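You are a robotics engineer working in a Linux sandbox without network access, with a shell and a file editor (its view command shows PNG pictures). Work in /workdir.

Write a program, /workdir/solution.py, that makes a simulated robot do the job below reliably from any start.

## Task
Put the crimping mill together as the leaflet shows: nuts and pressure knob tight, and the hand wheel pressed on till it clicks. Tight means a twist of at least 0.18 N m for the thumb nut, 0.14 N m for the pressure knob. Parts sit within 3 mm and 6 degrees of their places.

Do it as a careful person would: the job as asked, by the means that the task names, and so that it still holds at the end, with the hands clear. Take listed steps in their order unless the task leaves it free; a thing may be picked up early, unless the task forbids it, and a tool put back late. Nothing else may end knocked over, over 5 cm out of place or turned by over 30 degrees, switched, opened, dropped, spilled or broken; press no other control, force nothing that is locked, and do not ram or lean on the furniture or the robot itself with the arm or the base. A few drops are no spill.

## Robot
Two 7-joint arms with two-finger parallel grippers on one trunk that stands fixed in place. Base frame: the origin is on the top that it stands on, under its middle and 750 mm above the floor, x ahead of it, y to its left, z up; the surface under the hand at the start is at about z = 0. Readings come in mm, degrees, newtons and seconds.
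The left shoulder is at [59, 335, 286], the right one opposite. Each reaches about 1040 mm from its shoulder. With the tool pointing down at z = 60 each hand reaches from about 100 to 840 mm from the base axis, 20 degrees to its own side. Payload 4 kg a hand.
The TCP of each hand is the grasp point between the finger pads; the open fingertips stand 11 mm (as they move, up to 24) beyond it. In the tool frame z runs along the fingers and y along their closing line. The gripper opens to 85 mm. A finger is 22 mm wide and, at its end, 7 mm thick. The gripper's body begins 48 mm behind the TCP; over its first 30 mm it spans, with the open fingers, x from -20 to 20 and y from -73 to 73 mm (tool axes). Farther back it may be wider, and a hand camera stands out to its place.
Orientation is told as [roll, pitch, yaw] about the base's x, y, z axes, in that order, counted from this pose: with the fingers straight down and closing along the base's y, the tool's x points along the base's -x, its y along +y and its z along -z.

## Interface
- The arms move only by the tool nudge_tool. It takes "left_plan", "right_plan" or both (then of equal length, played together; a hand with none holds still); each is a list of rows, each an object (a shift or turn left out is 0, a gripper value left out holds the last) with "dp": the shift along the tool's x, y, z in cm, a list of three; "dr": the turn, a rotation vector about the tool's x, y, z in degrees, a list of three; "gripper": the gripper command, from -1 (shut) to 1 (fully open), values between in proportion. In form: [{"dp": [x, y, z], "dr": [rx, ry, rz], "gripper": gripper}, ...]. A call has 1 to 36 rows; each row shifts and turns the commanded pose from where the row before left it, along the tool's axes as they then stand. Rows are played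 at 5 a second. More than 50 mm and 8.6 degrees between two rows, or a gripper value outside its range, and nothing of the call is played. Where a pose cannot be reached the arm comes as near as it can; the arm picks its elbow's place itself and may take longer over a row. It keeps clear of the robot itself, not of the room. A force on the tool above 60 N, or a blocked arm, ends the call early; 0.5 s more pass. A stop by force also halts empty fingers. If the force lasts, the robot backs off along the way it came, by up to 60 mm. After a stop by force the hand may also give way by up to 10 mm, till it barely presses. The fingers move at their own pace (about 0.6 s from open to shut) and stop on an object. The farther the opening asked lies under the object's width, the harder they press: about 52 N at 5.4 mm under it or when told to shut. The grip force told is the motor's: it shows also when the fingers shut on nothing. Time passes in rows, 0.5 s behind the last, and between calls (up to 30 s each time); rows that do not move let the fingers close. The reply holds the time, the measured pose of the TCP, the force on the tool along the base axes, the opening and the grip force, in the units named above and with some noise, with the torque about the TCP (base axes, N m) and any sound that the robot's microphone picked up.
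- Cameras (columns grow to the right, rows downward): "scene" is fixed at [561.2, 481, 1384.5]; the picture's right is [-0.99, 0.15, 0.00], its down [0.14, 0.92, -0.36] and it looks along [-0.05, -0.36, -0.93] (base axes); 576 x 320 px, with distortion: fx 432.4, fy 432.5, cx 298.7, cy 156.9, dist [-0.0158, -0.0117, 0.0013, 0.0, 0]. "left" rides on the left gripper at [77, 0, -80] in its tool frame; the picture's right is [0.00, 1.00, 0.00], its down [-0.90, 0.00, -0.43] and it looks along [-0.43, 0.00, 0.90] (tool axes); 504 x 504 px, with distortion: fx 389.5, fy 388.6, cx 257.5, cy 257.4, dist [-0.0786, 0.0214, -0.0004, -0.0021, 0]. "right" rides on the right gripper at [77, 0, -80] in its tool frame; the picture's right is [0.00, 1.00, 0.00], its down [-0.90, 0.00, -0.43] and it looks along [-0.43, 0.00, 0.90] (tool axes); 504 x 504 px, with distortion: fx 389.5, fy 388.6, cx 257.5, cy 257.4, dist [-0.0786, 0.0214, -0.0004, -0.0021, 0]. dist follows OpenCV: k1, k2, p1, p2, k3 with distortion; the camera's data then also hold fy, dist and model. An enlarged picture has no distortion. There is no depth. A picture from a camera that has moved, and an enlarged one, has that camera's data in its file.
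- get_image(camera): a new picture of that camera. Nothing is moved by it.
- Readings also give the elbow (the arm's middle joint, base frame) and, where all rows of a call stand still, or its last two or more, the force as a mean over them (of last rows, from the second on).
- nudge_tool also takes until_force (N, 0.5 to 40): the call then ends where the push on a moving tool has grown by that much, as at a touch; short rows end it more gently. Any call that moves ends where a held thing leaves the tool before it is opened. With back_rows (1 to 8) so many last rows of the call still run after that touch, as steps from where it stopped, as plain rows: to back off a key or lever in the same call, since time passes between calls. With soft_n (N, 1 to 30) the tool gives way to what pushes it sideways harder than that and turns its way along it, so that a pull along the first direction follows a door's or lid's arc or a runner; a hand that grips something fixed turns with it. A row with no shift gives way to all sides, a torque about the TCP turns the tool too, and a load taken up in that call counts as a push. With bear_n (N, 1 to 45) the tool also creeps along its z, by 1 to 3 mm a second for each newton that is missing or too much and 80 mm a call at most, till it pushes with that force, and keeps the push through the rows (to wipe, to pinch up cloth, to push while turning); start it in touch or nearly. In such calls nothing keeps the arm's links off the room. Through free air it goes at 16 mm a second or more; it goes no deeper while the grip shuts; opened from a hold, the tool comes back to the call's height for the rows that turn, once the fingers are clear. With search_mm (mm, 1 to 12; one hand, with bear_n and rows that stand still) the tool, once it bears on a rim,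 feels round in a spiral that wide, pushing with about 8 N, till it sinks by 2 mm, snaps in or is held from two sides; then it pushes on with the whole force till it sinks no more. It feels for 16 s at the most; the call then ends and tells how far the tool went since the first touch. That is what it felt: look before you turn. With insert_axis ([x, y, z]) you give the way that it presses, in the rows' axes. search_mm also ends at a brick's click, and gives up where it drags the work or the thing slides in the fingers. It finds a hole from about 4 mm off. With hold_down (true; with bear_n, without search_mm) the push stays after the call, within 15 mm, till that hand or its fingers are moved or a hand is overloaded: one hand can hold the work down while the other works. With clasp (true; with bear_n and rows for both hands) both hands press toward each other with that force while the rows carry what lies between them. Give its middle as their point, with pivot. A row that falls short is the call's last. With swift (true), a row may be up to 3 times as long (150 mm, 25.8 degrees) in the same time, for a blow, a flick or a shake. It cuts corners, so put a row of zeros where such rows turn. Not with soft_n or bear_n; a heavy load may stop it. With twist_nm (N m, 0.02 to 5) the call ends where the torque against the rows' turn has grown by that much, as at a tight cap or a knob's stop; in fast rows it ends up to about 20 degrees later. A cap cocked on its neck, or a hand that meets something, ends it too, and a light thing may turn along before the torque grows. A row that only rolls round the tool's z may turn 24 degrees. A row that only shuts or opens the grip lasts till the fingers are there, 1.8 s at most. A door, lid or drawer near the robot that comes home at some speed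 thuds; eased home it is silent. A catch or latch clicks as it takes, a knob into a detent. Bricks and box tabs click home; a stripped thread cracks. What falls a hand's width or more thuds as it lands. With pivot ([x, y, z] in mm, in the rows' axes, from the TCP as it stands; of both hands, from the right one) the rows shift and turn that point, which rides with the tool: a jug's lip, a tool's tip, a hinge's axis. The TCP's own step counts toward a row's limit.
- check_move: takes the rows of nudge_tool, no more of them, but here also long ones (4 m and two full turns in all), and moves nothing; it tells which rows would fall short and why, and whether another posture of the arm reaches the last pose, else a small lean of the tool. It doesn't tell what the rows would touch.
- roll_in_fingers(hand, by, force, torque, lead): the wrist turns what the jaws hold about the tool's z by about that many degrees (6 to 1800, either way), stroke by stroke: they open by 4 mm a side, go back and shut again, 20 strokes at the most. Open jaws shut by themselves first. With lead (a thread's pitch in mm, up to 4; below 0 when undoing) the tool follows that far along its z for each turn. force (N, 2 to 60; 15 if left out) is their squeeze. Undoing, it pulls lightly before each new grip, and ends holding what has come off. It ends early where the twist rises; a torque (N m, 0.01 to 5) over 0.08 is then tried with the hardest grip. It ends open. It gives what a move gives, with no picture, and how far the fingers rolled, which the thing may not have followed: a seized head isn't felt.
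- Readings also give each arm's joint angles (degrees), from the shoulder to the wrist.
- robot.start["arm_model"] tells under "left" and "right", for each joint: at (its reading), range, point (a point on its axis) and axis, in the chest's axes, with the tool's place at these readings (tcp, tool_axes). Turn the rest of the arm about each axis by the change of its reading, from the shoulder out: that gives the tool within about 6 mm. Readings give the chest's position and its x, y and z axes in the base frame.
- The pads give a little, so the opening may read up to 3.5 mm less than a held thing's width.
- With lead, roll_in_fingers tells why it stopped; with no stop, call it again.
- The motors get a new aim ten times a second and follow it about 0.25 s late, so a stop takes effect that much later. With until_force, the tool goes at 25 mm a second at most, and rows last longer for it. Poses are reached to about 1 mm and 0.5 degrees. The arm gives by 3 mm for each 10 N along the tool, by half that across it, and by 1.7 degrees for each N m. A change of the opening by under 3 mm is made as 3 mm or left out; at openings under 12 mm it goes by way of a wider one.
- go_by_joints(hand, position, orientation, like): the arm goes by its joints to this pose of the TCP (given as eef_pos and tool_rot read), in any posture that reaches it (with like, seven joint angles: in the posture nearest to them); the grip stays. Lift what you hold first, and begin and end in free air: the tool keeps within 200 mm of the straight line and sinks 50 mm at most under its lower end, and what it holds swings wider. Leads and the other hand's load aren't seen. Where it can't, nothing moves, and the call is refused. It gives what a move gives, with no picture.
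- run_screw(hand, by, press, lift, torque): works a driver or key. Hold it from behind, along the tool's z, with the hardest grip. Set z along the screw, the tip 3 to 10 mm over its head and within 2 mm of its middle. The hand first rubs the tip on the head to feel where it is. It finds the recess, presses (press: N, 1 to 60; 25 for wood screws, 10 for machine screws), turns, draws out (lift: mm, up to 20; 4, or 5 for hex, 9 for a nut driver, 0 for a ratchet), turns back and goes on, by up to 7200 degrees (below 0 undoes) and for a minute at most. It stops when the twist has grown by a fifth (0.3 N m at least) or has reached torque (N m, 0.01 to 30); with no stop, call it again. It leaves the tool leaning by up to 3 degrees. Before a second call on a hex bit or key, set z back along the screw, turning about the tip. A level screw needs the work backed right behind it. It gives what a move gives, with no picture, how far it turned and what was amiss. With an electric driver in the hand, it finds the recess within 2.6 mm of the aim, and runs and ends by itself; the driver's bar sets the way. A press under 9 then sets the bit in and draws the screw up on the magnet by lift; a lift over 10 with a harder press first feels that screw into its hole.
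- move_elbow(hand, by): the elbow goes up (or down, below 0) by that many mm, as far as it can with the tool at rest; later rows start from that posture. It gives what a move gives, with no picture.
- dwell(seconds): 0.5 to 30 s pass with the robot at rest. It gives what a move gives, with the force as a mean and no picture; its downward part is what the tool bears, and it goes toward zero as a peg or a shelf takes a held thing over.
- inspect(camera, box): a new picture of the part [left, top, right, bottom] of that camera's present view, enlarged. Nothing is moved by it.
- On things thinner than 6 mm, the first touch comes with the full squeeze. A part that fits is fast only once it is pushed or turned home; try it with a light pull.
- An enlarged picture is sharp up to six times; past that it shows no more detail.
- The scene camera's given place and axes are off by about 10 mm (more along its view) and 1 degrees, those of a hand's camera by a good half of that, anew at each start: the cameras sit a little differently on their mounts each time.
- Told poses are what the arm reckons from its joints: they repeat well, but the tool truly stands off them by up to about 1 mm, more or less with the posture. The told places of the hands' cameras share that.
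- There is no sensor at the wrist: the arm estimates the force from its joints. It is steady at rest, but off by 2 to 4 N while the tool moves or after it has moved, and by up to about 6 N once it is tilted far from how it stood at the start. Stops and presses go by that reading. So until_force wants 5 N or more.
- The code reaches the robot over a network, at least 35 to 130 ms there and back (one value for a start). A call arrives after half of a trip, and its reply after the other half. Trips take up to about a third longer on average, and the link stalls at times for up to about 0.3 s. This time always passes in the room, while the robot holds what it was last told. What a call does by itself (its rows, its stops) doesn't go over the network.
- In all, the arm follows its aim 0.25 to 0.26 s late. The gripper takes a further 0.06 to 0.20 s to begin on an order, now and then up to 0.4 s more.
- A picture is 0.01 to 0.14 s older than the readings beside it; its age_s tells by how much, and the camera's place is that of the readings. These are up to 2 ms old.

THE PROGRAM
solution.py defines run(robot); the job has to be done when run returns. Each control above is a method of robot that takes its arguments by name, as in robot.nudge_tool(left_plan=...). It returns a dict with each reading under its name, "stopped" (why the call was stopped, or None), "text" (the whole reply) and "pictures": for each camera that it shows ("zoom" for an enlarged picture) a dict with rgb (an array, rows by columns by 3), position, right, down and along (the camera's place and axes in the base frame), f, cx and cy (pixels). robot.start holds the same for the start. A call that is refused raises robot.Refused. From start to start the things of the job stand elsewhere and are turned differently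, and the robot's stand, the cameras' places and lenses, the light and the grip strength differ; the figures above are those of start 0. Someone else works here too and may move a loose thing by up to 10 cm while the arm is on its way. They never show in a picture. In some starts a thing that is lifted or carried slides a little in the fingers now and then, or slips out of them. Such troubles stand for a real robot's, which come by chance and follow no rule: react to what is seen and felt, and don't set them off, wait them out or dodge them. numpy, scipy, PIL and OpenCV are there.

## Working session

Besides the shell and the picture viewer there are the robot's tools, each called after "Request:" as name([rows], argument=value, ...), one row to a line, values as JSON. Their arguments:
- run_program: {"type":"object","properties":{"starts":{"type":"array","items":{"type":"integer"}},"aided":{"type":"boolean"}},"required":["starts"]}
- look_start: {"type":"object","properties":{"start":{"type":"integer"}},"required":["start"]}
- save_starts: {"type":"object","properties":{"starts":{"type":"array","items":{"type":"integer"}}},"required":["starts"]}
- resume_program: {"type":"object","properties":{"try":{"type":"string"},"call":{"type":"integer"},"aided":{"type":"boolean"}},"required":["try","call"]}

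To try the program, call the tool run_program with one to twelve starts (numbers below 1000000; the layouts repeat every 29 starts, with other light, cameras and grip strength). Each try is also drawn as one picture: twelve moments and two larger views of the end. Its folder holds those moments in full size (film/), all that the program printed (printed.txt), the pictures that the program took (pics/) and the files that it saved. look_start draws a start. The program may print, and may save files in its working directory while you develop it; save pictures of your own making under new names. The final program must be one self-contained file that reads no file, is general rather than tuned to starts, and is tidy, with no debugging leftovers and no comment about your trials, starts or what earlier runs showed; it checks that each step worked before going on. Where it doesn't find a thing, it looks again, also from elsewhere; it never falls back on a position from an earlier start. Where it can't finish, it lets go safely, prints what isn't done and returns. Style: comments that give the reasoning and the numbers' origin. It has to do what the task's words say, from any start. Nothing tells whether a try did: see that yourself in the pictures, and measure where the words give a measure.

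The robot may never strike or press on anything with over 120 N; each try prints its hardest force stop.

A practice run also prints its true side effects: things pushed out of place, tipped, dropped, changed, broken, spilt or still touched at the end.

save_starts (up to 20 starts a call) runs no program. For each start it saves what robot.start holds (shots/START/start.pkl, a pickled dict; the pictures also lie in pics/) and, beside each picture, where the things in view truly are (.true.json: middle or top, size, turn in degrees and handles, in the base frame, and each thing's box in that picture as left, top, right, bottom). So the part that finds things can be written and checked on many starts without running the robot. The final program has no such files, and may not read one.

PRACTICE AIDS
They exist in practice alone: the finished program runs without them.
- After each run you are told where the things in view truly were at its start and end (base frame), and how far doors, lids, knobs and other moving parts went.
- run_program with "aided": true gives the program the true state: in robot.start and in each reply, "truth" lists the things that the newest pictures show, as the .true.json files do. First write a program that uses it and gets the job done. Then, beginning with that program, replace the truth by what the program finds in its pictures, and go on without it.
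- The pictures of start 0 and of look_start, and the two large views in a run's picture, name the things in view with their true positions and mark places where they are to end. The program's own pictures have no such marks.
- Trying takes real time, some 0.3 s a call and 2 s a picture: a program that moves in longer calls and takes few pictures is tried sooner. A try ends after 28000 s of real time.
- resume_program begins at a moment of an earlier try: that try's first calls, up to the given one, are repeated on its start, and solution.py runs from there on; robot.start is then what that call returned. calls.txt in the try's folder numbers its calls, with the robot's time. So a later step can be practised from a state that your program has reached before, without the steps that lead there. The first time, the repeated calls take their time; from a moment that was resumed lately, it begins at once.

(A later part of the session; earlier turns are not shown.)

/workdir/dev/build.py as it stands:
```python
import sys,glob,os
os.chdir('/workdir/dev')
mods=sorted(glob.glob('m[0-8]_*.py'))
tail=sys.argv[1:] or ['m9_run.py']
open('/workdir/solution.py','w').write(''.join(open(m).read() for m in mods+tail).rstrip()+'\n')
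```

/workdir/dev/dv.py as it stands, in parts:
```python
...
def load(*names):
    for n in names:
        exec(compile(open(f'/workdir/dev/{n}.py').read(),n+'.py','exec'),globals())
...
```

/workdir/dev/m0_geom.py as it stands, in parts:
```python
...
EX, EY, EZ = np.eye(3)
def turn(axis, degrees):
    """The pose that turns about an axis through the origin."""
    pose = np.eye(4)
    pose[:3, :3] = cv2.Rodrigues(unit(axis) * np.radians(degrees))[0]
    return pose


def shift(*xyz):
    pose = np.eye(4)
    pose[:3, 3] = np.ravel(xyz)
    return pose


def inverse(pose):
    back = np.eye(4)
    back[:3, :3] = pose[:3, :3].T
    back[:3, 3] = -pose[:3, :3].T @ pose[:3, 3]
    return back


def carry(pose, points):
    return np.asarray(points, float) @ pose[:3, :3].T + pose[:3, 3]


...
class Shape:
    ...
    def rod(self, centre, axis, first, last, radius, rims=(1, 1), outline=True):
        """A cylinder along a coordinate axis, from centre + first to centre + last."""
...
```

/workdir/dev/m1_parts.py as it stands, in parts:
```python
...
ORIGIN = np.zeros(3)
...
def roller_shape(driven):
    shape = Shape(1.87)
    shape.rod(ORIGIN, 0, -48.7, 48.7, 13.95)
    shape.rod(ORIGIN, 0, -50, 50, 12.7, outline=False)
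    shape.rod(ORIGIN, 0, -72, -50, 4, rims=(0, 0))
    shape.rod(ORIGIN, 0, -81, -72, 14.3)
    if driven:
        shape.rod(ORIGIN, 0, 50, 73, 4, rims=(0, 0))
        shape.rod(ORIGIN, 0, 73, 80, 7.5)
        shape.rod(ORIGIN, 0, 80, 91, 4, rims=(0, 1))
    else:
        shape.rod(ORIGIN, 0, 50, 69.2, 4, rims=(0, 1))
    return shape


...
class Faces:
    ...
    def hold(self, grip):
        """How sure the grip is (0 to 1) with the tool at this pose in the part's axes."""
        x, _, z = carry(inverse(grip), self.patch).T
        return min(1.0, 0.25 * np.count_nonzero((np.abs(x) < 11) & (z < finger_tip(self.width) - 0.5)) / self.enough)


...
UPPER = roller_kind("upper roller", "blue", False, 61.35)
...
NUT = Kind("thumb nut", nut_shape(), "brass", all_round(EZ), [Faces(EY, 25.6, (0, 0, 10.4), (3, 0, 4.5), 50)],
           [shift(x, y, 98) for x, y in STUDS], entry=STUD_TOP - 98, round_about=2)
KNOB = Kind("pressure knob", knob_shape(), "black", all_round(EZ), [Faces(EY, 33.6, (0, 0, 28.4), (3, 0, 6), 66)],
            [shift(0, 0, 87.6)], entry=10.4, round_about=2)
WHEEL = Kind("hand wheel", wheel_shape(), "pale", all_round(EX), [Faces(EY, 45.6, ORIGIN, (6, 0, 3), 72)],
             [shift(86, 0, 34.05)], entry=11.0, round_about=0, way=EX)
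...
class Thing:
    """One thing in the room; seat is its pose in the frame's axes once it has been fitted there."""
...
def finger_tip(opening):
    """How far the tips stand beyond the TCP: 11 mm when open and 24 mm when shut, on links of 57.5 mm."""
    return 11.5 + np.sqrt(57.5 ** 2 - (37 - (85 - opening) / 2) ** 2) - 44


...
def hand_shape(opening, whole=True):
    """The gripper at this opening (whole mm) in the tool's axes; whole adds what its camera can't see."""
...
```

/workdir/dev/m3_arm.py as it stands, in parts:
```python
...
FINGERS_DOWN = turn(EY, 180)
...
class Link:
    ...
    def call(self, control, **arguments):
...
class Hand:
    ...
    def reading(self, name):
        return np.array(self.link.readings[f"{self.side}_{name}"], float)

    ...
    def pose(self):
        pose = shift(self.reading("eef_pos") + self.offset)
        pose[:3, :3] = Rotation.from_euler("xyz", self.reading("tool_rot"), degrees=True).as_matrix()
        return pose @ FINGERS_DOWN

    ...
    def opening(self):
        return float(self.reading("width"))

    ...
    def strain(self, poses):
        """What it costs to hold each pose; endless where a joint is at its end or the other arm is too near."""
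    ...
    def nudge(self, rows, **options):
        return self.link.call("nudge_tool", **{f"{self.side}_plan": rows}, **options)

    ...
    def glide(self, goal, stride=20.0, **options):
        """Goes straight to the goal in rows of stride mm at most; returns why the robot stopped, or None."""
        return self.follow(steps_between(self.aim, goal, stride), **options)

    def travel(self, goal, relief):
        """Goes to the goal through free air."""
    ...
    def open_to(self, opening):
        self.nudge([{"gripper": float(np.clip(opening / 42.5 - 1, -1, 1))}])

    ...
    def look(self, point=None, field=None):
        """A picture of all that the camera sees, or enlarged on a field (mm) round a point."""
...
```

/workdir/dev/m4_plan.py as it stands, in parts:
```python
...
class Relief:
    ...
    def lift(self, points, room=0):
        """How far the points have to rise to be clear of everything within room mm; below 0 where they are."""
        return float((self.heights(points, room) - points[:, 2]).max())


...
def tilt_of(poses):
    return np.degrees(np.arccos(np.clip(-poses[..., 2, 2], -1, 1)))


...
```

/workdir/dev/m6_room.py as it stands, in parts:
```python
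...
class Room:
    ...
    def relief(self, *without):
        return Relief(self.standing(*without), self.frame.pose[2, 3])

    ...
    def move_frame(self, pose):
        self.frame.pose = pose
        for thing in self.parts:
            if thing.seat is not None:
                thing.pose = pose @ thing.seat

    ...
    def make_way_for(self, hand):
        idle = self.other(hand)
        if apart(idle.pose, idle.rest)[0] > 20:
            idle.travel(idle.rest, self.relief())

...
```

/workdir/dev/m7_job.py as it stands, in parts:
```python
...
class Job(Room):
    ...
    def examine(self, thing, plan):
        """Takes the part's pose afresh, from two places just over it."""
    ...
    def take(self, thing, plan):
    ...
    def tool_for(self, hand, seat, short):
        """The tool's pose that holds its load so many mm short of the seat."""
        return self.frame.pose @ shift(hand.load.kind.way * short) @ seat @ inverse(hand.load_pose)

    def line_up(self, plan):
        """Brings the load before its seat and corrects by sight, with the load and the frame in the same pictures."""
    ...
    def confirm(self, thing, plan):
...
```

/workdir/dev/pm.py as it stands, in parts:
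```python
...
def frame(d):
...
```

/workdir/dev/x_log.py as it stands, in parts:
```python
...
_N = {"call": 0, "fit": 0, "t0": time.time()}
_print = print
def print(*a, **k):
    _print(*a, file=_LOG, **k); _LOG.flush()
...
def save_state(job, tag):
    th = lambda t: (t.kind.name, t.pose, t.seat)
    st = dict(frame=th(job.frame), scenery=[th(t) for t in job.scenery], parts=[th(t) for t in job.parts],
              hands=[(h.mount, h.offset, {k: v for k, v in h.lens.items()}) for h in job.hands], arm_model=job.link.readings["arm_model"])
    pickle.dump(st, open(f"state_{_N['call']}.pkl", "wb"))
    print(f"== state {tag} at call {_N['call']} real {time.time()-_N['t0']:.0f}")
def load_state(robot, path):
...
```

```bash
cd /workdir/dev
cat > x_exp.py <<'EOF'
def run(robot):
    job = load_state(robot, "/workdir/runs/016_start3/state_355.pkl")
    _N["call"] = 379
    for h in job.hands: h.aim = h.pose
    side, lp, n = pickle.load(open("/workdir/runs/016_start3/load.pkl", "rb"))
    job.parts[n].seat = NUT.seats[1]; job.move_frame(job.frame.pose)
    h = job.hands[0]; h.glide(shift(0, 0, 40) @ h.pose); h.open_to(85)
    try:
      for kind in (NUT, KNOB):
        thing = next(t for t in job.parts if t.kind is kind and t.seat is None)
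        plan = job.plan(thing); job.make_way_for(plan.hand); job.examine(thing, plan)
        plan = job.plan(thing, [plan.hand]); h = plan.hand
        job.take(thing, plan); job.line_up(plan)
        def tell(tag, r=None):
            T = inverse(job.frame.pose) @ h.pose @ h.load_pose
            _print(tag, h.link.readings["time_s"], T[:3, 3].round(1), "j7", h.reading("joint angles")[6], "F", h.reading("wrist_force"), "Mz", h.reading("moment")[2], "w", h.opening, h.reading("grip_force"),
                   [l[:50] for l in r["text"].split("\n") if not l.startswith(("left", "right", "chest", "time_s"))] if r else "")
        tell("lined")
        h.glide(job.tool_for(h, plan.seat, 0), 2, until_force=6); tell("touch")
        h.glide(job.tool_for(h, plan.seat, 0), 2, until_force=6); tell("touch")
        width = h.opening
        def roll(by): 
            n = int(np.ceil(abs(by) / 23.9)); return [{"dr": [0, 0, by / n]}] * n
        pos = lambda: h.outward * h.reading("joint angles")[6]
        tell("back", h.nudge(roll(-155 - pos()), bear_n=5))
        for k in range(13):
            r = h.nudge([{"gripper": (width - 1.5) / 42.5 - 1}] * (k > 0) + roll(315), bear_n=4, twist_nm=0.25); tell("fwd", r)
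            if r["stopped"]: break
            h.nudge([{"gripper": (width + 10) / 42.5 - 1}] + roll(-155 - pos()))
        tell("fin", job.link.call("roll_in_fingers", hand=h.side, by=200, force=20, torque=0.4, lead=1.0))
        h.aim = h.pose; h.load = None; thing.seat = plan.seat; job.move_frame(job.frame.pose)
        h.glide(shift(0, 0, 45) @ h.pose); job.confirm(thing, plan)
        save_state(job, "done")
    except Exception:
        print(traceback.format_exc()); _print(traceback.format_exc()[-600:])
EOF
python3 build.py x_log.py x_exp.py
```

```text
(no output)
```

Request:
resume_program(try="018_start3", call=379)

```text
start 3: the program ran to its end; ended at 829 s after 54 calls; force stops 0; side effects: none; picture: runs/019_start3/film.png
truly, at the start (base frame, mm): mill frame middle [544.0, -120.0, 55.0], turned -112.0 degrees; low bearing middle [591.0, -352.0, 11.0], turned -83.0 degrees; low bearing middle [677.0, -401.0, 11.0], turned 3.0 degrees; middle bearing middle [374.0, -333.0, 14.0], turned -102.0 degrees; middle bearing middle [640.0, -351.0, 19.0], turned -86.0 degrees; top bearing middle [648.0, -520.0, 14.0], turned -4.0 degrees; top bearing middle [568.0, -435.0, 14.0], turned 99.0 degrees; lower roller middle [496.0, -372.0, 25.0], turned 168.0 degrees; upper roller middle [428.0, -369.0, 25.0], turned 168.0 degrees; pressure bar middle [490.0, 147.0, 18.0], turned 89.0 degrees; top yoke middle [415.0, 149.0, 18.0], turned 89.0 degrees; feed table middle [565.0, 141.0, 25.0], turned 89.0 degrees; delivery table middle [633.0, 140.0, 25.0], turned 89.0 degrees; paper guide middle [697.0, -446.0, 10.0], turned -31.0 degrees; paper guide middle [471.0, -267.0, 15.0], turned -165.0 degrees; thumb nut middle [625.0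, 302.0, 13.0], turned -153.0 degrees
truly, at the end (base frame, mm): mill frame middle [544.0, -120.0, 55.0], turned -112.0 degrees; lower roller middle [542.0, -123.0, 34.0], turned -22.0 degrees; upper roller middle [547.0, -113.0, 61.0], turned -23.0 degrees; pressure bar middle [545.0, -120.0, 84.0], turned 68.0 degrees; top yoke middle [544.0, -120.0, 94.0], turned 68.0 degrees; feed table middle [496.0, -100.0, 26.0], turned -112.0 degrees; delivery table middle [592.0, -140.0, 26.0], turned -113.0 degrees; paper guide middle [485.0, -121.0, 51.0], turned 67.0 degrees; paper guide middle [503.0, -77.0, 51.0], turned -112.0 degrees; thumb nut middle [585.0, -72.0, 105.0], turned 86.0 degrees; thumb nut middle [503.0, -168.0, 110.0], turned 83.0 degrees; pressure knob middle [544.0, -120.0, 109.0], turned 69.0 degrees; hand wheel middle [423.0, 277.0, 31.0], turned -2.0 degrees; mill leaflet middle [238.0, -92.0, 133.0], turned 90.0 degrees; roller tray middle [535.0, -405.0, 15.0], turned 78.0 degrees; fitting tray middle [521.0, 192.0, 10.0], turned 89.0 degrees
lined 713.8 [ 59.4 -20.5 114.7] j7 4.8 F [ 1.   0.6 -1. ] Mz 0.22 w 23.5 50.8 
touch 716.8 [ 60.  -19.9 103.7] j7 4.8 F [ 1.2 -0.3 -0.2] Mz 0.19 w 23.5 50.8 
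touch 718.1 [ 60.  -19.9 103.7] j7 4.8 F [ 1.3 -0.2 -0.2] Mz 0.18 w 23.5 50.6 
back 722.8 [ 60.7 -19.3  98. ] j7 -145.6 F [0.4 1.4 3.6] Mz -0.03 w 25.6 50.7 []
fwd 731.6 [ 59.7 -19.   96.2] j7 149.9 F [1.1 1.9 3.7] Mz 0.14 w 25.6 50.6 []
fwd 746.5 [ 59.3 -21.1  92.3] j7 11.6 F [1.5 0.7 1.4] Mz 0.1 w 23.5 18.2 ['stopped in row 8 (left hand): the torque grew by t']
fin 765.4 [ 59.3 -20.7  91.5] j7 28.6 F [0.4 1.4 0.2] Mz 0.13 w 35.3 0.1 ['fingers rolled: 200.0', 'strokes: 3']
lined 787.5 [  0.   -0.4 102.8] j7 108.0 F [ 0.6  0.5 -2.2] Mz 0.23 w 33.6 50.3 
touch 790.1 [-0.5  0.9 93.7] j7 107.6 F [ 0.2  0.3 -0.5] Mz 0.09 w 33.6 50.4 
touch 791.7 [-0.5  0.9 93.7] j7 107.5 F [ 0.8  0.3 -0.6] Mz 0.18 w 33.6 50.3 
back 799.1 [-0.   1.3 96.1] j7 -135.1 F [1.4 1.2 4.6] Mz -0.42 w 33.2 48.6 []
fwd 807.9 [ 0.2  1.7 95.3] j7 154.9 F [2.2 0.9 4. ] Mz 0.16 w 33.2 48.7 []
fwd 816.9 [-1.7  1.7 87.5] j7 -69.1 F [-0.1  0.7  2.7] Mz 0.18 w 33.6 5.6 ['stopped in row 4 (left hand): the held thing left ']
fin 826.4 [ 0.4  0.4 86.7] j7 105.7 F [ 1.9 -0.4  0.8] Mz 0.13 w 48.7 0.1 ['fingers rolled: 200.0', 'strokes: 2']
```

```bash
cd /workdir/runs; grep -v "^      fit" 019_start3/log.txt | cut -c1-235 | sed -n '12,60p'; grep "^      fit" 019_start3/log.txt
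```

```text
   #397 t=716.8 real=8.1 nudge_ l n=10 {'until_force': 6} p=[502.8, -168.0, 133.6] r=[0.3, -1.9, 127.3] F=[1.2, -0.3, -0.2] M=[-0.09, 0.32, 0.19] w=23.5 g=50.8 stopped in row 10 (left hand): the force on the tool changed by as much as 
   #398 t=718.1 real=5.2 nudge_ l n=4 {'until_force': 6} p=[502.8, -168.0, 133.6] r=[0.3, -1.9, 127.3] F=[1.3, -0.2, -0.2] M=[-0.11, 0.3, 0.18] w=23.5 g=50.6 stopped in row 4 (left hand): the force on the tool changed by as much as was
   #399 t=722.8 real=19.6 nudge_ l n=7 {'bear_n': 5} p=[502.4, -168.3, 127.9] r=[-0.7, 1.4, -73.3] F=[0.4, 1.4, 3.6] M=[-0.23, 0.08, -0.03] w=25.6 g=50.7  
   #400 t=731.6 real=32.6 nudge_ l n=14 {'bear_n': 4, 'twist_nm': 0.25} p=[503.0, -167.8, 126.1] r=[0.6, 1.7, -27.8] F=[1.1, 1.9, 3.7] M=[-0.24, 0.37, 0.14] w=25.6 g=50.6  
   #401 t=738.6 real=9.4 nudge_ l n=14  p=[502.8, -167.6, 124.0] r=[-1.2, 1.4, -82.8] F=[0.1, 0.0, 0.7] M=[0.09, -0.11, 0.07] w=34.0 g=0.1  
   #402 t=746.5 real=30.5 nudge_ l n=15 {'bear_n': 4, 'twist_nm': 0.25} p=[501.9, -167.0, 122.2] r=[0.2, -2.0, 125.1] F=[1.5, 0.7, 1.4] M=[-0.13, -0.02, 0.1] w=23.5 g=18.2 stopped in row 8 (left hand): the torque grew by the amount ask
   #403 t=765.4 real=50.1 roll_i l n=0 {'by': 200, 'force': 20, 'torque': 0.4, 'lead': 1.0} p=[502.2, -167.2, 121.4] r=[0.9, -1.9, 104.9] F=[0.4, 1.4, 0.2] M=[-0.19, -0.14, 0.13] w=35.3 g=0.1  ['fingers rolled: 200.0', 'strokes: 3']
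   #404 t=766.8 real=1.2 nudge_ l n=4  p=[502.3, -167.3, 166.6] r=[0.9, -1.9, 104.9] F=[0.6, 0.8, -0.4] M=[-0.1, 0.07, 0.24] w=35.3 g=0.0  
   #405 t=767.9 real=1.0 nudge_ l n=1  p=[502.2, -167.3, 166.6] r=[0.9, -1.9, 104.9] F=[0.6, 0.7, -0.4] M=[-0.11, 0.06, 0.23] w=85.3 g=0.1  
seated thumb nut 0.79 266 [ 0.1   0.13  3.74  0.51 -0.04 -0.  ]
== state done at call 407 real 740
   #408 t=772.7 real=3.8 nudge_ l n=17  p=[555.5, 374.3, 103.7] r=[0.2, 0.1, 105.1] F=[1.3, -0.1, -1.1] M=[-0.12, 0.07, -0.05] w=85.3 g=0.0  
   #410 t=774.0 real=1.0 nudge_ l n=3  p=[571.5, 315.4, 94.2] r=[0.2, -0.1, 105.1] F=[0.6, 0.7, 0.5] M=[-0.17, 0.14, 0.08] w=85.3 g=0.0  
   #412 t=775.5 real=1.2 nudge_ l n=1  p=[571.4, 315.6, 94.4] r=[0.2, 0.0, 105.1] F=[0.5, 0.8, 0.6] M=[-0.18, 0.14, 0.08] w=42.8 g=0.2  
   #413 t=776.4 real=0.8 nudge_ l n=2  p=[571.6, 315.6, 90.8] r=[0.4, -1.1, 105.1] F=[0.3, 0.1, 0.3] M=[-0.06, 0.07, 0.07] w=42.8 g=0.0  
   #414 t=778.8 real=2.0 nudge_ l n=9 {'until_force': 8} p=[571.3, 316.0, 50.5] r=[0.4, -1.1, 105.1] F=[-0.2, 0.4, -0.3] M=[-0.02, -0.02, 0.29] w=42.8 g=0.0  
   #415 t=780.3 real=1.8 nudge_ l n=1  p=[571.5, 316.0, 50.8] r=[0.4, -1.1, 105.1] F=[-0.3, 0.4, -0.1] M=[-0.02, -0.05, 0.28] w=33.6 g=50.6  
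   #416 t=782.3 real=2.5 nudge_ l n=7  p=[572.0, 315.4, 91.1] r=[0.4, -1.1, 105.1] F=[1.5, 1.2, -1.5] M=[-0.28, 0.22, 0.21] w=33.6 g=50.4  
   #417 t=786.1 real=4.8 nudge_ l n=16  p=[543.2, -119.3, 154.0] r=[0.1, 0.2, 22.5] F=[1.8, 0.4, -1.6] M=[-0.01, 0.27, 0.2] w=33.6 g=50.5  
   #420 t=787.5 real=1.5 nudge_ l n=2  p=[542.9, -118.9, 147.7] r=[-0.1, -0.5, 22.1] F=[0.6, 0.5, -2.2] M=[-0.16, 0.11, 0.23] w=33.6 g=50.3  
   #423 t=790.1 real=6.3 nudge_ l n=9 {'until_force': 6} p=[544.0, -119.1, 138.6] r=[0.0, -1.0, 22.2] F=[0.2, 0.3, -0.5] M=[-0.07, -0.1, 0.09] w=33.6 g=50.4 stopped in row 8 (left hand): the force on the tool changed by as much as was 
   #424 t=791.7 real=5.4 nudge_ l n=5 {'until_force': 6} p=[544.0, -119.1, 138.6] r=[0.0, -1.0, 22.2] F=[0.8, 0.3, -0.6] M=[-0.08, -0.06, 0.18] w=33.6 g=50.3 stopped in row 5 (left hand): the force on the tool changed by as much as was
   #425 t=799.1 real=27.5 nudge_ l n=11 {'bear_n': 5} p=[543.5, -120.7, 141.0] r=[1.2, 0.1, -76.5] F=[1.4, 1.2, 4.6] M=[-0.17, 0.02, -0.42] w=33.2 g=48.6  
   #426 t=807.9 real=35.2 nudge_ l n=14 {'bear_n': 4, 'twist_nm': 0.25} p=[544.5, -119.9, 140.2] r=[-0.2, -1.1, -29.9] F=[2.2, 0.9, 4.0] M=[-0.58, 0.38, 0.16] w=33.2 g=48.7  
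   #427 t=814.3 real=7.4 nudge_ l n=14  p=[543.7, -119.0, 136.2] r=[1.1, 0.1, -80.3] F=[1.7, 0.3, 0.3] M=[-0.13, 0.24, 0.26] w=43.7 g=0.0  
   #428 t=816.9 real=7.6 nudge_ l n=15 {'bear_n': 4, 'twist_nm': 0.25} p=[543.8, -119.1, 132.4] r=[0.6, 1.1, -133.8] F=[-0.1, 0.7, 2.7] M=[-0.18, -0.06, 0.18] w=33.6 g=5.6 stopped in row 4 (left hand): the held thing left the tool; the
   #429 t=826.4 real=31.6 roll_i l n=0 {'by': 200, 'force': 20, 'torque': 0.4, 'lead': 1.0} p=[542.9, -120.0, 131.6] r=[0.1, -1.5, 25.9] F=[1.9, -0.4, 0.8] M=[0.07, 0.14, 0.13] w=48.7 g=0.1  ['fingers rolled: 200.0', 'strokes: 2']
   #430 t=827.8 real=1.3 nudge_ l n=4  p=[543.4, -120.1, 177.3] r=[0.0, -1.5, 25.9] F=[1.4, -0.1, -0.1] M=[0.12, 0.09, 0.11] w=48.7 g=0.0  
   #431 t=828.9 real=1.3 nudge_ l n=1  p=[543.4, -120.1, 177.1] r=[0.0, -1.5, 25.9] F=[1.4, -0.1, -0.1] M=[0.13, 0.09, 0.11] w=85.3 g=0.0  
seated pressure knob 0.48 300 [-0.1   0.5   6.37  2.52  1.11 -0.  ]
== state done at call 433 real 889
      fit1 thumb nut sup=0.71 n=232 moved=[-0.02  1.73  0.22  1.85 -0.38 -0.01]
      fit2 thumb nut sup=0.92 n=193 moved=[-0.21 -0.1  -0.05 -1.35  0.54  0.  ]
      fit3 frame sup=0.80 n=311 moved=[ 0.22  0.41  0.15 -0.1  -0.03 -0.01]
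      fit4 thumb nut sup=0.90 n=194 moved=[ 0.02 -0.02  0.   -0.01  0.09  0.  ]
      fit5 frame sup=0.78 n=272 moved=[-0.36 -0.12  0.08  0.   -0.03  0.02]
      fit6 frame sup=0.93 n=363 moved=[ 0.19  0.29  0.15  0.   -0.   -0.  ]
      fit7 thumb nut sup=0.79 n=266 moved=[ 0.1   0.13  3.74  0.51 -0.04 -0.  ]
      fit8 pressure knob sup=0.49 n=236 moved=[-0.58  0.47  1.05  0.98  0.72 -0.01]
      fit9 pressure knob sup=0.72 n=306 moved=[ 0.03 -0.12 -0.23 -0.43 -0.14  0.  ]
      fit10 frame sup=0.97 n=147 moved=[-0.06 -0.49 -0.38  0.02  0.01 -0.06]
      fit11 pressure knob sup=0.70 n=296 moved=[ 0.1  -0.34 -0.08 -0.53 -0.22 -0.  ]
      fit12 frame sup=0.98 n=129 moved=[-0.06 -0.04  0.17  0.01 -0.01 -0.01]
      fit13 frame sup=0.86 n=157 moved=[-0.    0.15 -0.16 -0.03  0.    0.02]
      fit14 pressure knob sup=0.48 n=300 moved=[-0.1   0.5   6.37  2.52  1.11 -0.  ]
```

View /workdir/runs/019_start3/film.png

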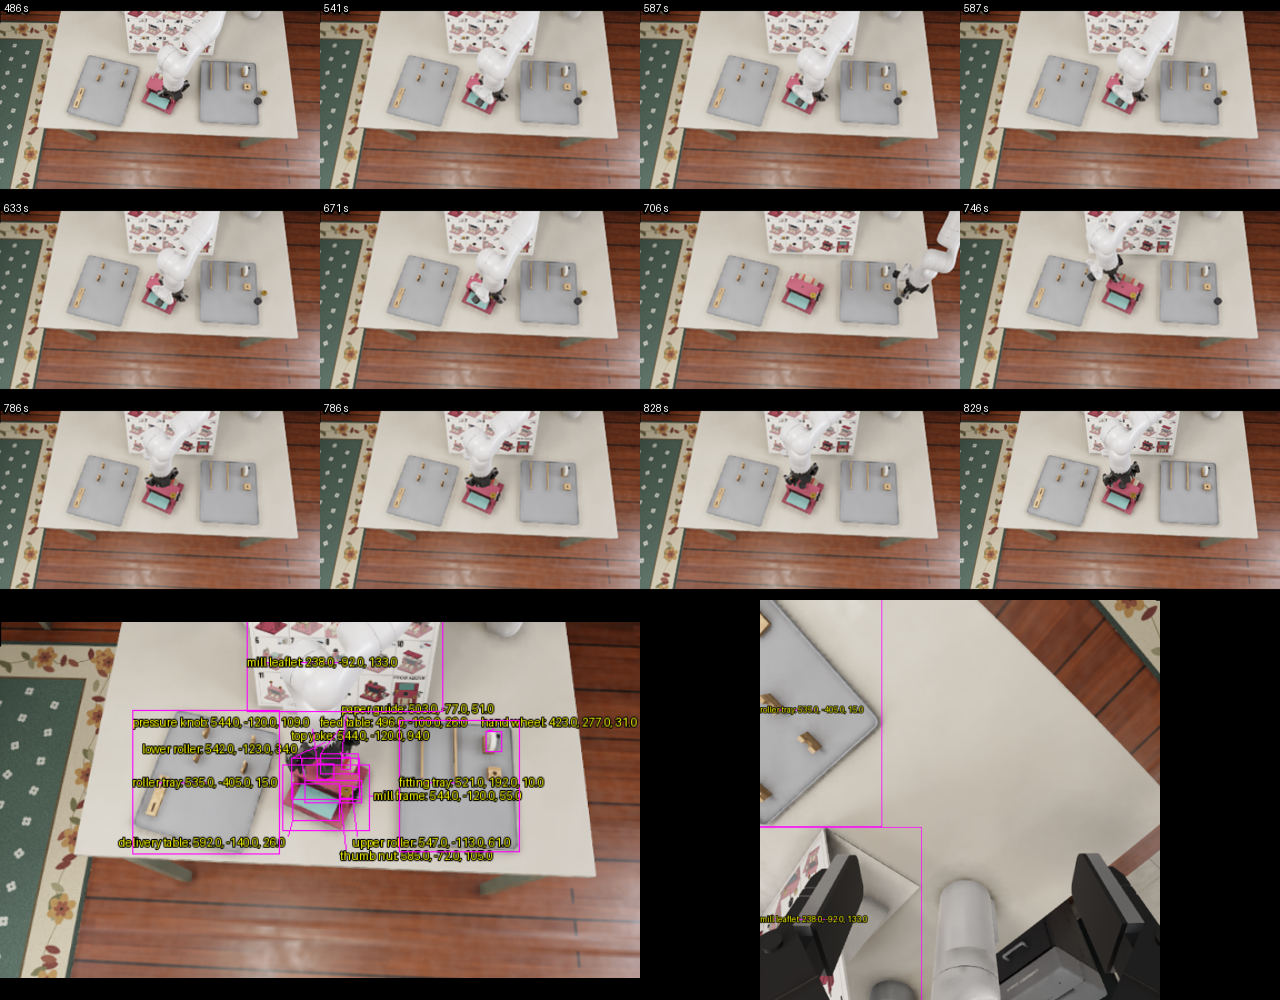

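```bash
cd /workdir/dev
python3 - <<'EOF'
s=open('m1_parts.py').read()
s=s.replace("""    shape.rod(ORIGIN, 0, -81, -72, 14.3)
""","""    shape.rod(ORIGIN, 0, -81, -72, 14.3)
    shape.rod(ORIGIN, 0, -84, -81, 4, rims=(1, 0))
""")
open('m1_parts.py','w').write(s)
EOF
cat > x_exp.py <<'EOF'
def run(robot):
    job = load_state(robot, "/workdir/runs/015_start3/state_339.pkl")
    for h in job.hands: h.aim = h.pose
    try:
        thing = next(t for t in job.parts if t.kind is WHEEL)
        ghosts = []
        for kind in (NUT, KNOB):
            for seat in kind.seats:
                g = Thing(kind, job.frame.pose @ seat); ghosts.append(g)
        job.scenery += ghosts
        plan = job.plan(thing); job.make_way_for(plan.hand); job.examine(thing, plan)
        plan = job.plan(thing, [plan.hand]); h = plan.hand
        _print(h.side, plan.cost, tilt_of(thing.pose @ plan.grip), tilt_of(plan.target @ plan.grip), plan.faces.hold(plan.grip))
        job.take(thing, plan); job.line_up(plan)
        def tell(tag, r=None):
            T = inverse(job.frame.pose) @ h.pose @ h.load_pose
            _print(tag, T[:3, 3].round(1), "F", job.frame.pose[:3, :3].T @ h.reading("wrist_force"), "w", h.opening,
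                   [l[:90] for l in r["text"].split("\n") if not l.startswith(("left", "right", "chest", "time_s"))] if r else "",
                   [k for k in r if not k.startswith(("left_", "right_", "chest", "time_s", "stopped", "text", "pictures"))] if r else "")
        tell("lined")
        save_state(job, "lined"); pickle.dump((h.side, h.load_pose, plan.seat), open("load.pkl", "wb"))
        h.glide(job.tool_for(h, plan.seat, 0), 2, until_force=6); tell("touch")
        d = h.aim[:3, :3].T @ -job.frame.pose[:3, 0]
        for k in range(12):
            r = h.nudge([{"dp": (d * 0.15).tolist()}, {}, {}, {}]); tell("push", r)
            if r["stopped"]: break
        h.aim = h.pose
        h.open_to(60); h.glide(shift(0, 0, 60) @ h.aim)
        cv2.imwrite("wheel.png", h.look(carry(job.frame.pose, (80, 0, 34)), 90).rgb[:, :, ::-1])
    except Exception:
        print(traceback.format_exc()); _print(traceback.format_exc()[-600:])
EOF
python3 build.py x_log.py x_exp.py
```

```text
(no output)
```

Request:
resume_program(try="015_start3", call=339)

```text
start 3: the program ran to its end; ended at 505 s after 33 calls; force stops 0; side effects: mill frame is still touched; mill yoke is still touched; picture: runs/020_start3/film.png
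truly, at the start (base frame, mm): mill frame middle [544.0, -120.0, 55.0], turned -112.0 degrees; low bearing middle [591.0, -352.0, 11.0], turned -83.0 degrees; low bearing middle [677.0, -401.0, 11.0], turned 3.0 degrees; middle bearing middle [374.0, -333.0, 14.0], turned -102.0 degrees; middle bearing middle [640.0, -351.0, 19.0], turned -86.0 degrees; top bearing middle [648.0, -520.0, 14.0], turned -4.0 degrees; top bearing middle [568.0, -435.0, 14.0], turned 99.0 degrees; lower roller middle [496.0, -372.0, 25.0], turned 168.0 degrees; upper roller middle [428.0, -369.0, 25.0], turned 168.0 degrees; pressure bar middle [490.0, 147.0, 18.0], turned 89.0 degrees; top yoke middle [415.0, 149.0, 18.0], turned 89.0 degrees; feed table middle [565.0, 141.0, 25.0], turned 89.0 degrees; delivery table middle [633.0, 140.0, 25.0], turned 89.0 degrees; paper guide middle [697.0, -446.0, 10.0], turned -31.0 degrees; paper guide middle [471.0, -267.0, 15.0], turned -165.0 degrees; thumb nut middle [625.0, 302.0, 13.0], turned -153.0 degrees
truly, at the end (base frame, mm): mill frame middle [544.0, -117.0, 55.0], turned -113.0 degrees; middle bearing middle [521.0, -172.0, 48.0], turned -113.0 degrees; top bearing middle [521.0, -172.0, 71.0], turned -113.0 degrees; lower roller middle [543.0, -119.0, 34.0], turned -23.0 degrees; upper roller middle [547.0, -110.0, 61.0], turned -23.0 degrees; pressure bar middle [545.0, -117.0, 84.0], turned 67.0 degrees; top yoke middle [545.0, -116.0, 108.0], turned 68.0 degrees; feed table middle [497.0, -97.0, 26.0], turned -113.0 degrees; delivery table middle [592.0, -137.0, 26.0], turned -113.0 degrees; paper guide middle [485.0, -118.0, 51.0], turned 67.0 degrees; paper guide middle [503.0, -74.0, 51.0], turned -112.0 degrees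; thumb nut middle [625.0, 302.0, 13.0], turned -153.0 degrees; thumb nut middle [523.0, 358.0, 8.0], turned -52.0 degrees; pressure knob middle [572.0, 316.0, 23.0], turned -19.0 degrees; hand wheel middle [508.0, -203.0, 34.0], turned -23.0 degrees; roller tray middle [535.0, -405.0, 15.0], turned 78.0 degrees
left 1.5103866941225932 11.146954412466823 17.99965941693981 1.0
lined [101.7   0.2  33.4] F [-0.04 -0.45 -1.4 ] w 46.0  
touch [85.3  0.5 33.9] F [ 0.63 -0.5  -0.9 ] w 46.0  
push [85.1 -0.  33.9] F [ 1.69 -0.19 -1.  ] w 46.0 [] ["left joints allow a turn about the tool's z of"]
push [84.7 -0.4 33.9] F [ 3.51 -0.43 -1.3 ] w 46.0 [] ["left joints allow a turn about the tool's z of"]
push [84.3 -0.5 34. ] F [ 5.16 -0.53 -1.4 ] w 46.0 [] ["left joints allow a turn about the tool's z of"]
push [84.2 -0.5 33.8] F [ 6.28 -0.62 -1.  ] w 46.0 [] ["left joints allow a turn about the tool's z of"]
push [84.2 -0.6 34.3] F [ 7.37 -0.4  -0.7 ] w 46.0 [] ["left joints allow a turn about the tool's z of"]
push [84.2 -1.6 34.6] F [ 9.58  0.81 -0.8 ] w 46.0 [] ["left joints allow a turn about the tool's z of"]
push [84.1 -1.9 34.8] F [11.01  1.27 -1.2 ] w 46.0 [] ["left joints allow a turn about the tool's z of"]
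push [84.1 -2.  34.8] F [12.24  1.43 -1.5 ] w 46.0 [] ["left joints allow a turn about the tool's z of"]
push [84.  -1.9 34.7] F [13.18  0.41 -0.4 ] w 46.0 [] ["left joints allow a turn about the tool's z of"]
push [83.9 -1.9 34.6] F [14.23  1.04 -0.7 ] w 46.0 [] ["left joints allow a turn about the tool's z of"]
push [83.5 -2.4 34.8] F [16.21  1.73 -0.9 ] w 46.0 [] ["left joints allow a turn about the tool's z of"]
push [82.5 -2.6 35. ] F [16.99  0.85 -0.9 ] w 46.0 [] ["left joints allow a turn about the tool's z of"]
```

```bash
cd /workdir/runs; sed -n '12,26p' 020_start3/log.txt | cut -c1-520; ls 020_start3; cd 020_start3; python3 -c "
import cv2,numpy as np
a=cv2.imread('wheel.png'); b=cv2.imread('fit004.jpg'); l=cv2.imread('/workdir/dev/leaflet.png'); print(l.shape)
cv2.imwrite('/tmp/a.png',np.hstack([a,b]))"
```

```text
      fit2 hand wheel sup=0.64 n=434 moved=[-0.29  0.06 -0.05 -0.    0.45  0.32]
      fit3 frame sup=0.80 n=51 moved=[ 1.14 -1.41 -0.39 -0.06  0.03  0.6 ]
   #354 t=482.2 real=1.4 nudge_ l n=2  p=[499.9, -215.7, 48.6] r=[-15.2, -9.4, 70.9] F=[-0.4, 0.2, -1.4] M=[-0.09, -0.29, 0.17] w=46.0 g=50.2  
      fit4 hand wheel sup=0.65 n=436 moved=[ 0.03  0.   -0.04  0.07 -0.04  0.02]
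      fit5 frame sup=0.82 n=61 moved=[ 0.13  0.2  -0.11 -0.   -0.    0.07]
== state lined at call 356 real 32
   #357 t=484.9 real=6.7 nudge_ l n=9 {'until_force': 6} p=[506.2, -200.6, 49.1] r=[-15.2, -9.4, 71.4] F=[-0.7, -0.4, -0.9] M=[0.01, -0.23, 0.05] w=46.0 g=50.9  
   #358 t=486.3 real=4.2 nudge_ l n=4  p=[505.8, -200.2, 49.1] r=[-15.2, -9.4, 71.4] F=[-0.8, -1.5, -1.0] M=[-0.07, -0.28, 0.12] w=46.0 g=51.3  
   #359 t=487.7 real=4.7 nudge_ l n=4  p=[505.6, -199.7, 49.1] r=[-15.2, -9.3, 71.3] F=[-1.7, -3.1, -1.3] M=[-0.08, -0.28, 0.16] w=46.0 g=50.3  
   #360 t=489.1 real=5.2 nudge_ l n=4  p=[505.7, -199.2, 49.2] r=[-15.2, -9.1, 71.2] F=[-2.4, -4.6, -1.4] M=[-0.07, -0.3, 0.06] w=46.0 g=50.9  
   #361 t=490.4 real=5.4 nudge_ l n=4  p=[505.7, -199.1, 49.0] r=[-15.2, -9.1, 71.1] F=[-2.9, -5.6, -1.0] M=[-0.03, -0.21, 0.18] w=46.0 g=50.9  
   #362 t=491.8 real=5.3 nudge_ l n=4  p=[505.6, -199.0, 49.5] r=[-15.2, -9.0, 71.0] F=[-3.1, -6.7, -0.7] M=[-0.18, -0.22, 0.05] w=46.0 g=50.4  
   #363 t=493.2 real=5.4 nudge_ l n=4  p=[504.7, -198.7, 49.8] r=[-15.2, -8.9, 70.9] F=[-2.8, -9.2, -0.8] M=[-0.22, -0.06, 0.11] w=46.0 g=50.4  
   #364 t=494.6 real=6.3 nudge_ l n=4  p=[504.4, -198.4, 50.0] r=[-15.3, -8.7, 70.7] F=[-2.9, -10.7, -1.2] M=[-0.27, -0.02, 0.07] w=46.0 g=51.1  
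   #365 t=495.9 real=6.8 nudge_ l n=4  p=[504.4, -198.3, 50.1] r=[-15.3, -8.6, 70.6] F=[-3.2, -11.9, -1.5] M=[-0.3, -0.01, 0.04] w=46.0 g=50.5  
calls.txt
film
film.png
fit001.jpg
fit002.jpg
fit003.jpg
fit004.jpg
fit005.jpg
load.pkl
log.txt
pics
printed.txt
solution.py
state_356.pkl
wheel.png
(2520, 2520, 3)
```

View /tmp/a.png

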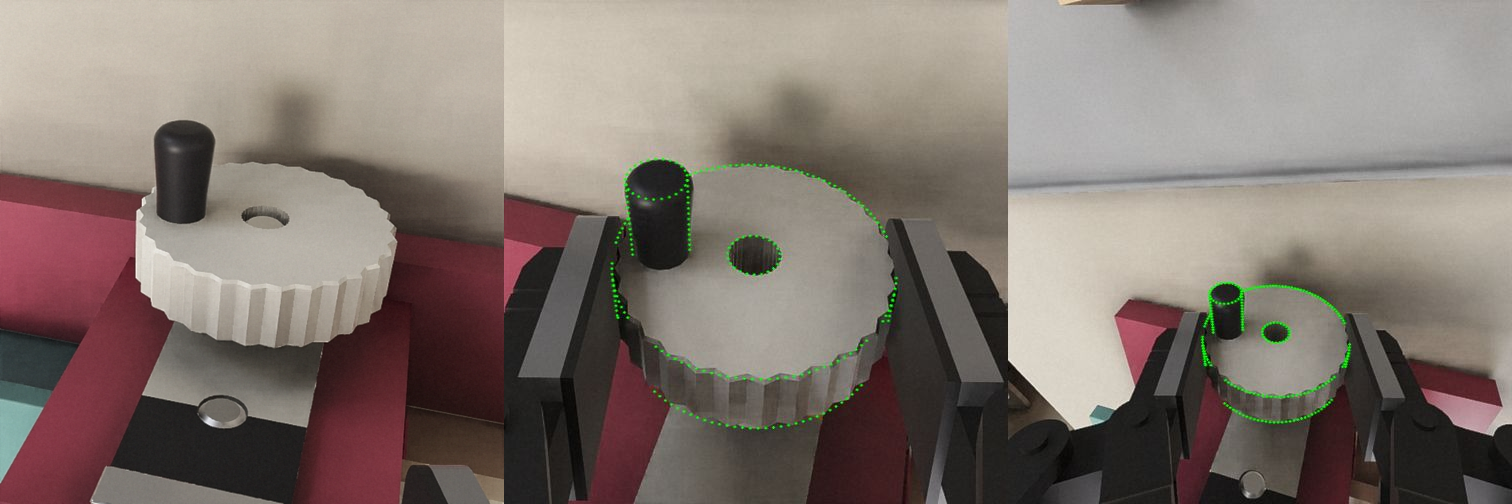

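```bash
cd /workdir/dev
cat > x_exp.py <<'EOF'
def run(robot):
    job = load_state(robot, "/workdir/runs/020_start3/state_356.pkl")
    for h in job.hands: h.aim = h.pose
    try:
        side, lp, seat = pickle.load(open("/workdir/runs/020_start3/load.pkl", "rb"))
        h = job.hands[0]; b = job.hands[1]
        h.load, h.load_pose = next(t for t in job.parts if t.kind is WHEEL), lp
        F = job.frame.pose
        def tell(tag, r=None):
            T = inverse(F) @ h.pose @ h.load_pose
            _print(tag, T[:3, 3].round(1), "F", (F[:3, :3].T @ h.reading("wrist_force")).round(0), "b", carry(inverse(F), b.pose[:3, 3]).round(1), (F[:3, :3].T @ b.reading("wrist_force")).round(0),
                   [l[:150] for l in r["text"].split("\n") if not l.startswith(("left", "right", "chest", "time_s"))] if r else "",
                   [k for k in r if not k.startswith(("left", "right", "chest", "time_s", "stopped", "text", "pictures"))] if r else "")
        h.glide(job.tool_for(h, seat, -1), 2, until_force=6); tell("touch")
        opts = []
        for lean, flip in itertools.product((25, 35), (0, 180)):
            P = F @ shift(-92, 0, 29) @ turn(EY, -lean) @ shift(-11, 0, finger_tip(0)) @ FINGERS_DOWN @ turn(EZ, flip)
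            opts.append((float(b.strain(P)) + max(0, job.relief().lift(carry(P, hand_shape(0).skin))), P)); _print(lean, flip, opts[-1][0], P[:3, 2])
        P = min(opts, key=lambda o: o[0])[1]
        b.open_to(0)
        b.travel(shift(-F[:3, 0] * 15) @ P, job.relief())
        b.glide(shift(F[:3, 0] * 16) @ P, 3, until_force=5); tell("brace")
        def rows(mm): return {f"{k.side}_plan": [{"dp": (k.aim[:3, :3].T @ F[:3, 0] * s * mm / 10).tolist()}, {}, {}] for k, s in ((h, -1), (b, 1))}
        n = 0
        for k in range(12):
            r = job.link.call("nudge_tool", **rows(5)); tell("push", r); n += 1
            if r["stopped"] or "click" in r["text"] or np.linalg.norm(h.reading("wrist_force")) > 46: break
        for k in range(2): tell("back", job.link.call("nudge_tool", **rows(-2.5 * n)))
        h.aim, b.aim = h.pose, b.pose
        b.glide(shift(-F[:3, 0] * 15) @ b.aim); b.travel(b.rest, job.relief())
        h.open_to(60); h.glide(h.aim @ shift(0, 0, -60))
        cv2.imwrite("wheel.png", h.look(carry(job.frame.pose, (80, 0, 34)), 90).rgb[:, :, ::-1])
    except Exception:
        print(traceback.format_exc()); _print(traceback.format_exc()[-600:])
EOF
python3 build.py x_log.py x_exp.py
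```

```text
(no output)
```

Request:
resume_program(try="020_start3", call=356)

```text
start 3: the program ran to its end; ended at 495 s after 8 calls; force stops 0; side effects: mill wheel is still touched; picture: runs/021_start3/film.png
truly, at the start (base frame, mm): mill frame middle [544.0, -120.0, 55.0], turned -112.0 degrees; low bearing middle [591.0, -352.0, 11.0], turned -83.0 degrees; low bearing middle [677.0, -401.0, 11.0], turned 3.0 degrees; middle bearing middle [374.0, -333.0, 14.0], turned -102.0 degrees; middle bearing middle [640.0, -351.0, 19.0], turned -86.0 degrees; top bearing middle [648.0, -520.0, 14.0], turned -4.0 degrees; top bearing middle [568.0, -435.0, 14.0], turned 99.0 degrees; lower roller middle [496.0, -372.0, 25.0], turned 168.0 degrees; upper roller middle [428.0, -369.0, 25.0], turned 168.0 degrees; pressure bar middle [490.0, 147.0, 18.0], turned 89.0 degrees; top yoke middle [415.0, 149.0, 18.0], turned 89.0 degrees; feed table middle [565.0, 141.0, 25.0], turned 89.0 degrees; delivery table middle [633.0, 140.0, 25.0], turned 89.0 degrees; paper guide middle [697.0, -446.0, 10.0], turned -31.0 degrees; paper guide middle [471.0, -267.0, 15.0], turned -165.0 degrees; thumb nut middle [625.0, 302.0, 13.0], turned -153.0 degrees
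truly, at the end (base frame, mm): mill frame middle [544.0, -120.0, 55.0], turned -112.0 degrees; middle bearing middle [521.0, -176.0, 48.0], turned -113.0 degrees; top bearing middle [521.0, -175.0, 71.0], turned -112.0 degrees; lower roller middle [543.0, -122.0, 34.0], turned -22.0 degrees; upper roller middle [547.0, -113.0, 61.0], turned -23.0 degrees; top yoke middle [544.0, -120.0, 94.0], turned 68.0 degrees; feed table middle [496.0, -100.0, 26.0], turned -112.0 degrees; delivery table middle [592.0, -140.0, 26.0], turned -113.0 degrees; paper guide middle [485.0, -121.0, 51.0], turned 67.0 degrees; paper guide middle [503.0, -77.0, 51.0], turned -112.0 degrees; thumb nut middle [625.0, 302.0, 13.0], turned -153.0 degrees; thumb nut middle [523.0, 358.0, 8.0], turned -52.0 degrees; pressure knob middle [572.0, 316.0, 23.0], turned -19.0 degrees; hand wheel middle [508.0, -207.0, 34.0], turned -27.0 degrees; roller tray middle [535.0, -405.0, 15.0], turned 78.0 degrees; mill leaflet middle [238.0, -92.0, 133.0], turned 90.0 degrees
touch [85.1 -0.  34.5] F [ 1.  0. -1.] b [528.1 -81.8 346.9] [0. 0. 0.]  
25 0 1.8381730956345794 [-0.16 -0.39 -0.91]
25 180 2.5145315146657135 [-0.16 -0.39 -0.91]
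35 0 inf [-0.21 -0.53 -0.82]
35 180 inf [-0.21 -0.53 -0.82]
Traceback (most recent call last):
  File "solution.py", line 1338, in run
    b.travel(shift(-F[:3, 0] * 15) @ P, job.relief())
    ~~~~~~~~^^^^^^^^^^^^^^^^^^^^^^^^^^^^^^^^^^^^^^^^^
  File "solution.py", line 808, in travel
    raise Trouble(f"the {self.side} hand stays {distance:.0f} mm and {angle:.0f} degrees short of its goal")
<run_path>.Trouble: the right hand stays 426 mm and 45 degrees short of its goal
```

```bash
cd /workdir/dev
cat > x_exp.py <<'EOF'
def run(robot):
    job = load_state(robot, "/workdir/runs/015_start3/state_339.pkl")
    for h in job.hands: h.aim = h.pose
    try:
        b, h = job.hands
        thing = next(t for t in job.parts if t.kind is WHEEL)
        job.scenery += [Thing(kind, job.frame.pose @ seat) for kind in (NUT, KNOB) for seat in kind.seats]
        plan = job.plan(thing, [h]); job.make_way_for(plan.hand); job.examine(thing, plan)
        plan = job.plan(thing, [h])
        _print(h.side, plan.cost, tilt_of(thing.pose @ plan.grip), tilt_of(plan.target @ plan.grip), plan.faces.hold(plan.grip))
        job.take(thing, plan); job.line_up(plan); seat = plan.seat
        F = job.frame.pose
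        def tell(tag, r=None):
            T = inverse(F) @ h.pose @ h.load_pose
            _print(tag, T[:3, 3].round(1), "F", (F[:3, :3].T @ h.reading("wrist_force")).round(0), "b", carry(inverse(F), b.pose[:3, 3]).round(1), (F[:3, :3].T @ b.reading("wrist_force")).round(0),
                   [l[:150] for l in r["text"].split("\n") if not l.startswith(("left", "right", "chest", "time_s"))] if r else "",
                   [k for k in r if not k.startswith(("left", "right", "chest", "time_s", "stopped", "text", "pictures"))] if r else "")
        h.glide(job.tool_for(h, seat, -1), 2, until_force=6); tell("touch")
        opts = []
        for lean, side, flip in itertools.product((5,), (-20, 0, 20), (0, 180)):
            P = F @ shift(-92, 0, 61) @ turn(EX, side) @ shift(0, 0, -8) @ turn(EY, -lean) @ shift(-11, 0, finger_tip(0)) @ FINGERS_DOWN @ turn(EZ, flip)
            opts.append((float(b.strain(P)) + max(0, job.relief().lift(carry(P, hand_shape(0).skin))) + abs(side) / 100, P))
        P = min(opts, key=lambda o: o[0])[1]
        b.open_to(0)
        b.travel(shift(-F[:3, 0] * 10) @ P, job.relief())
        b.glide(shift(F[:3, 0] * 16) @ P, 3, until_force=5); tell("brace")
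        def rows(mm): return {f"{k.side}_plan": [{"dp": (k.aim[:3, :3].T @ F[:3, 0] * s * mm / 10).tolist()}, {}, {}] for k, s in ((h, -1), (b, 1))}
        n = 0
        for k in range(12):
            r = job.link.call("nudge_tool", **rows(5)); tell("push", r); n += 1
            if r["stopped"] or "click" in r["text"] or np.linalg.norm(h.reading("wrist_force")) > 46: break
        for k in range(2): tell("back", job.link.call("nudge_tool", **rows(-2.5 * n)))
        h.aim, b.aim = h.pose, b.pose
        b.glide(shift(-F[:3, 0] * 15) @ b.aim); b.travel(b.rest, job.relief())
        h.open_to(60); h.glide(h.aim @ shift(0, 0, -60))
        cv2.imwrite("wheel.png", h.look(carry(job.frame.pose, (80, 0, 34)), 90).rgb[:, :, ::-1])
    except Exception:
        print(traceback.format_exc()); _print(traceback.format_exc()[-600:])
EOF
python3 build.py x_log.py x_exp.py
```

```text
(no output)
```

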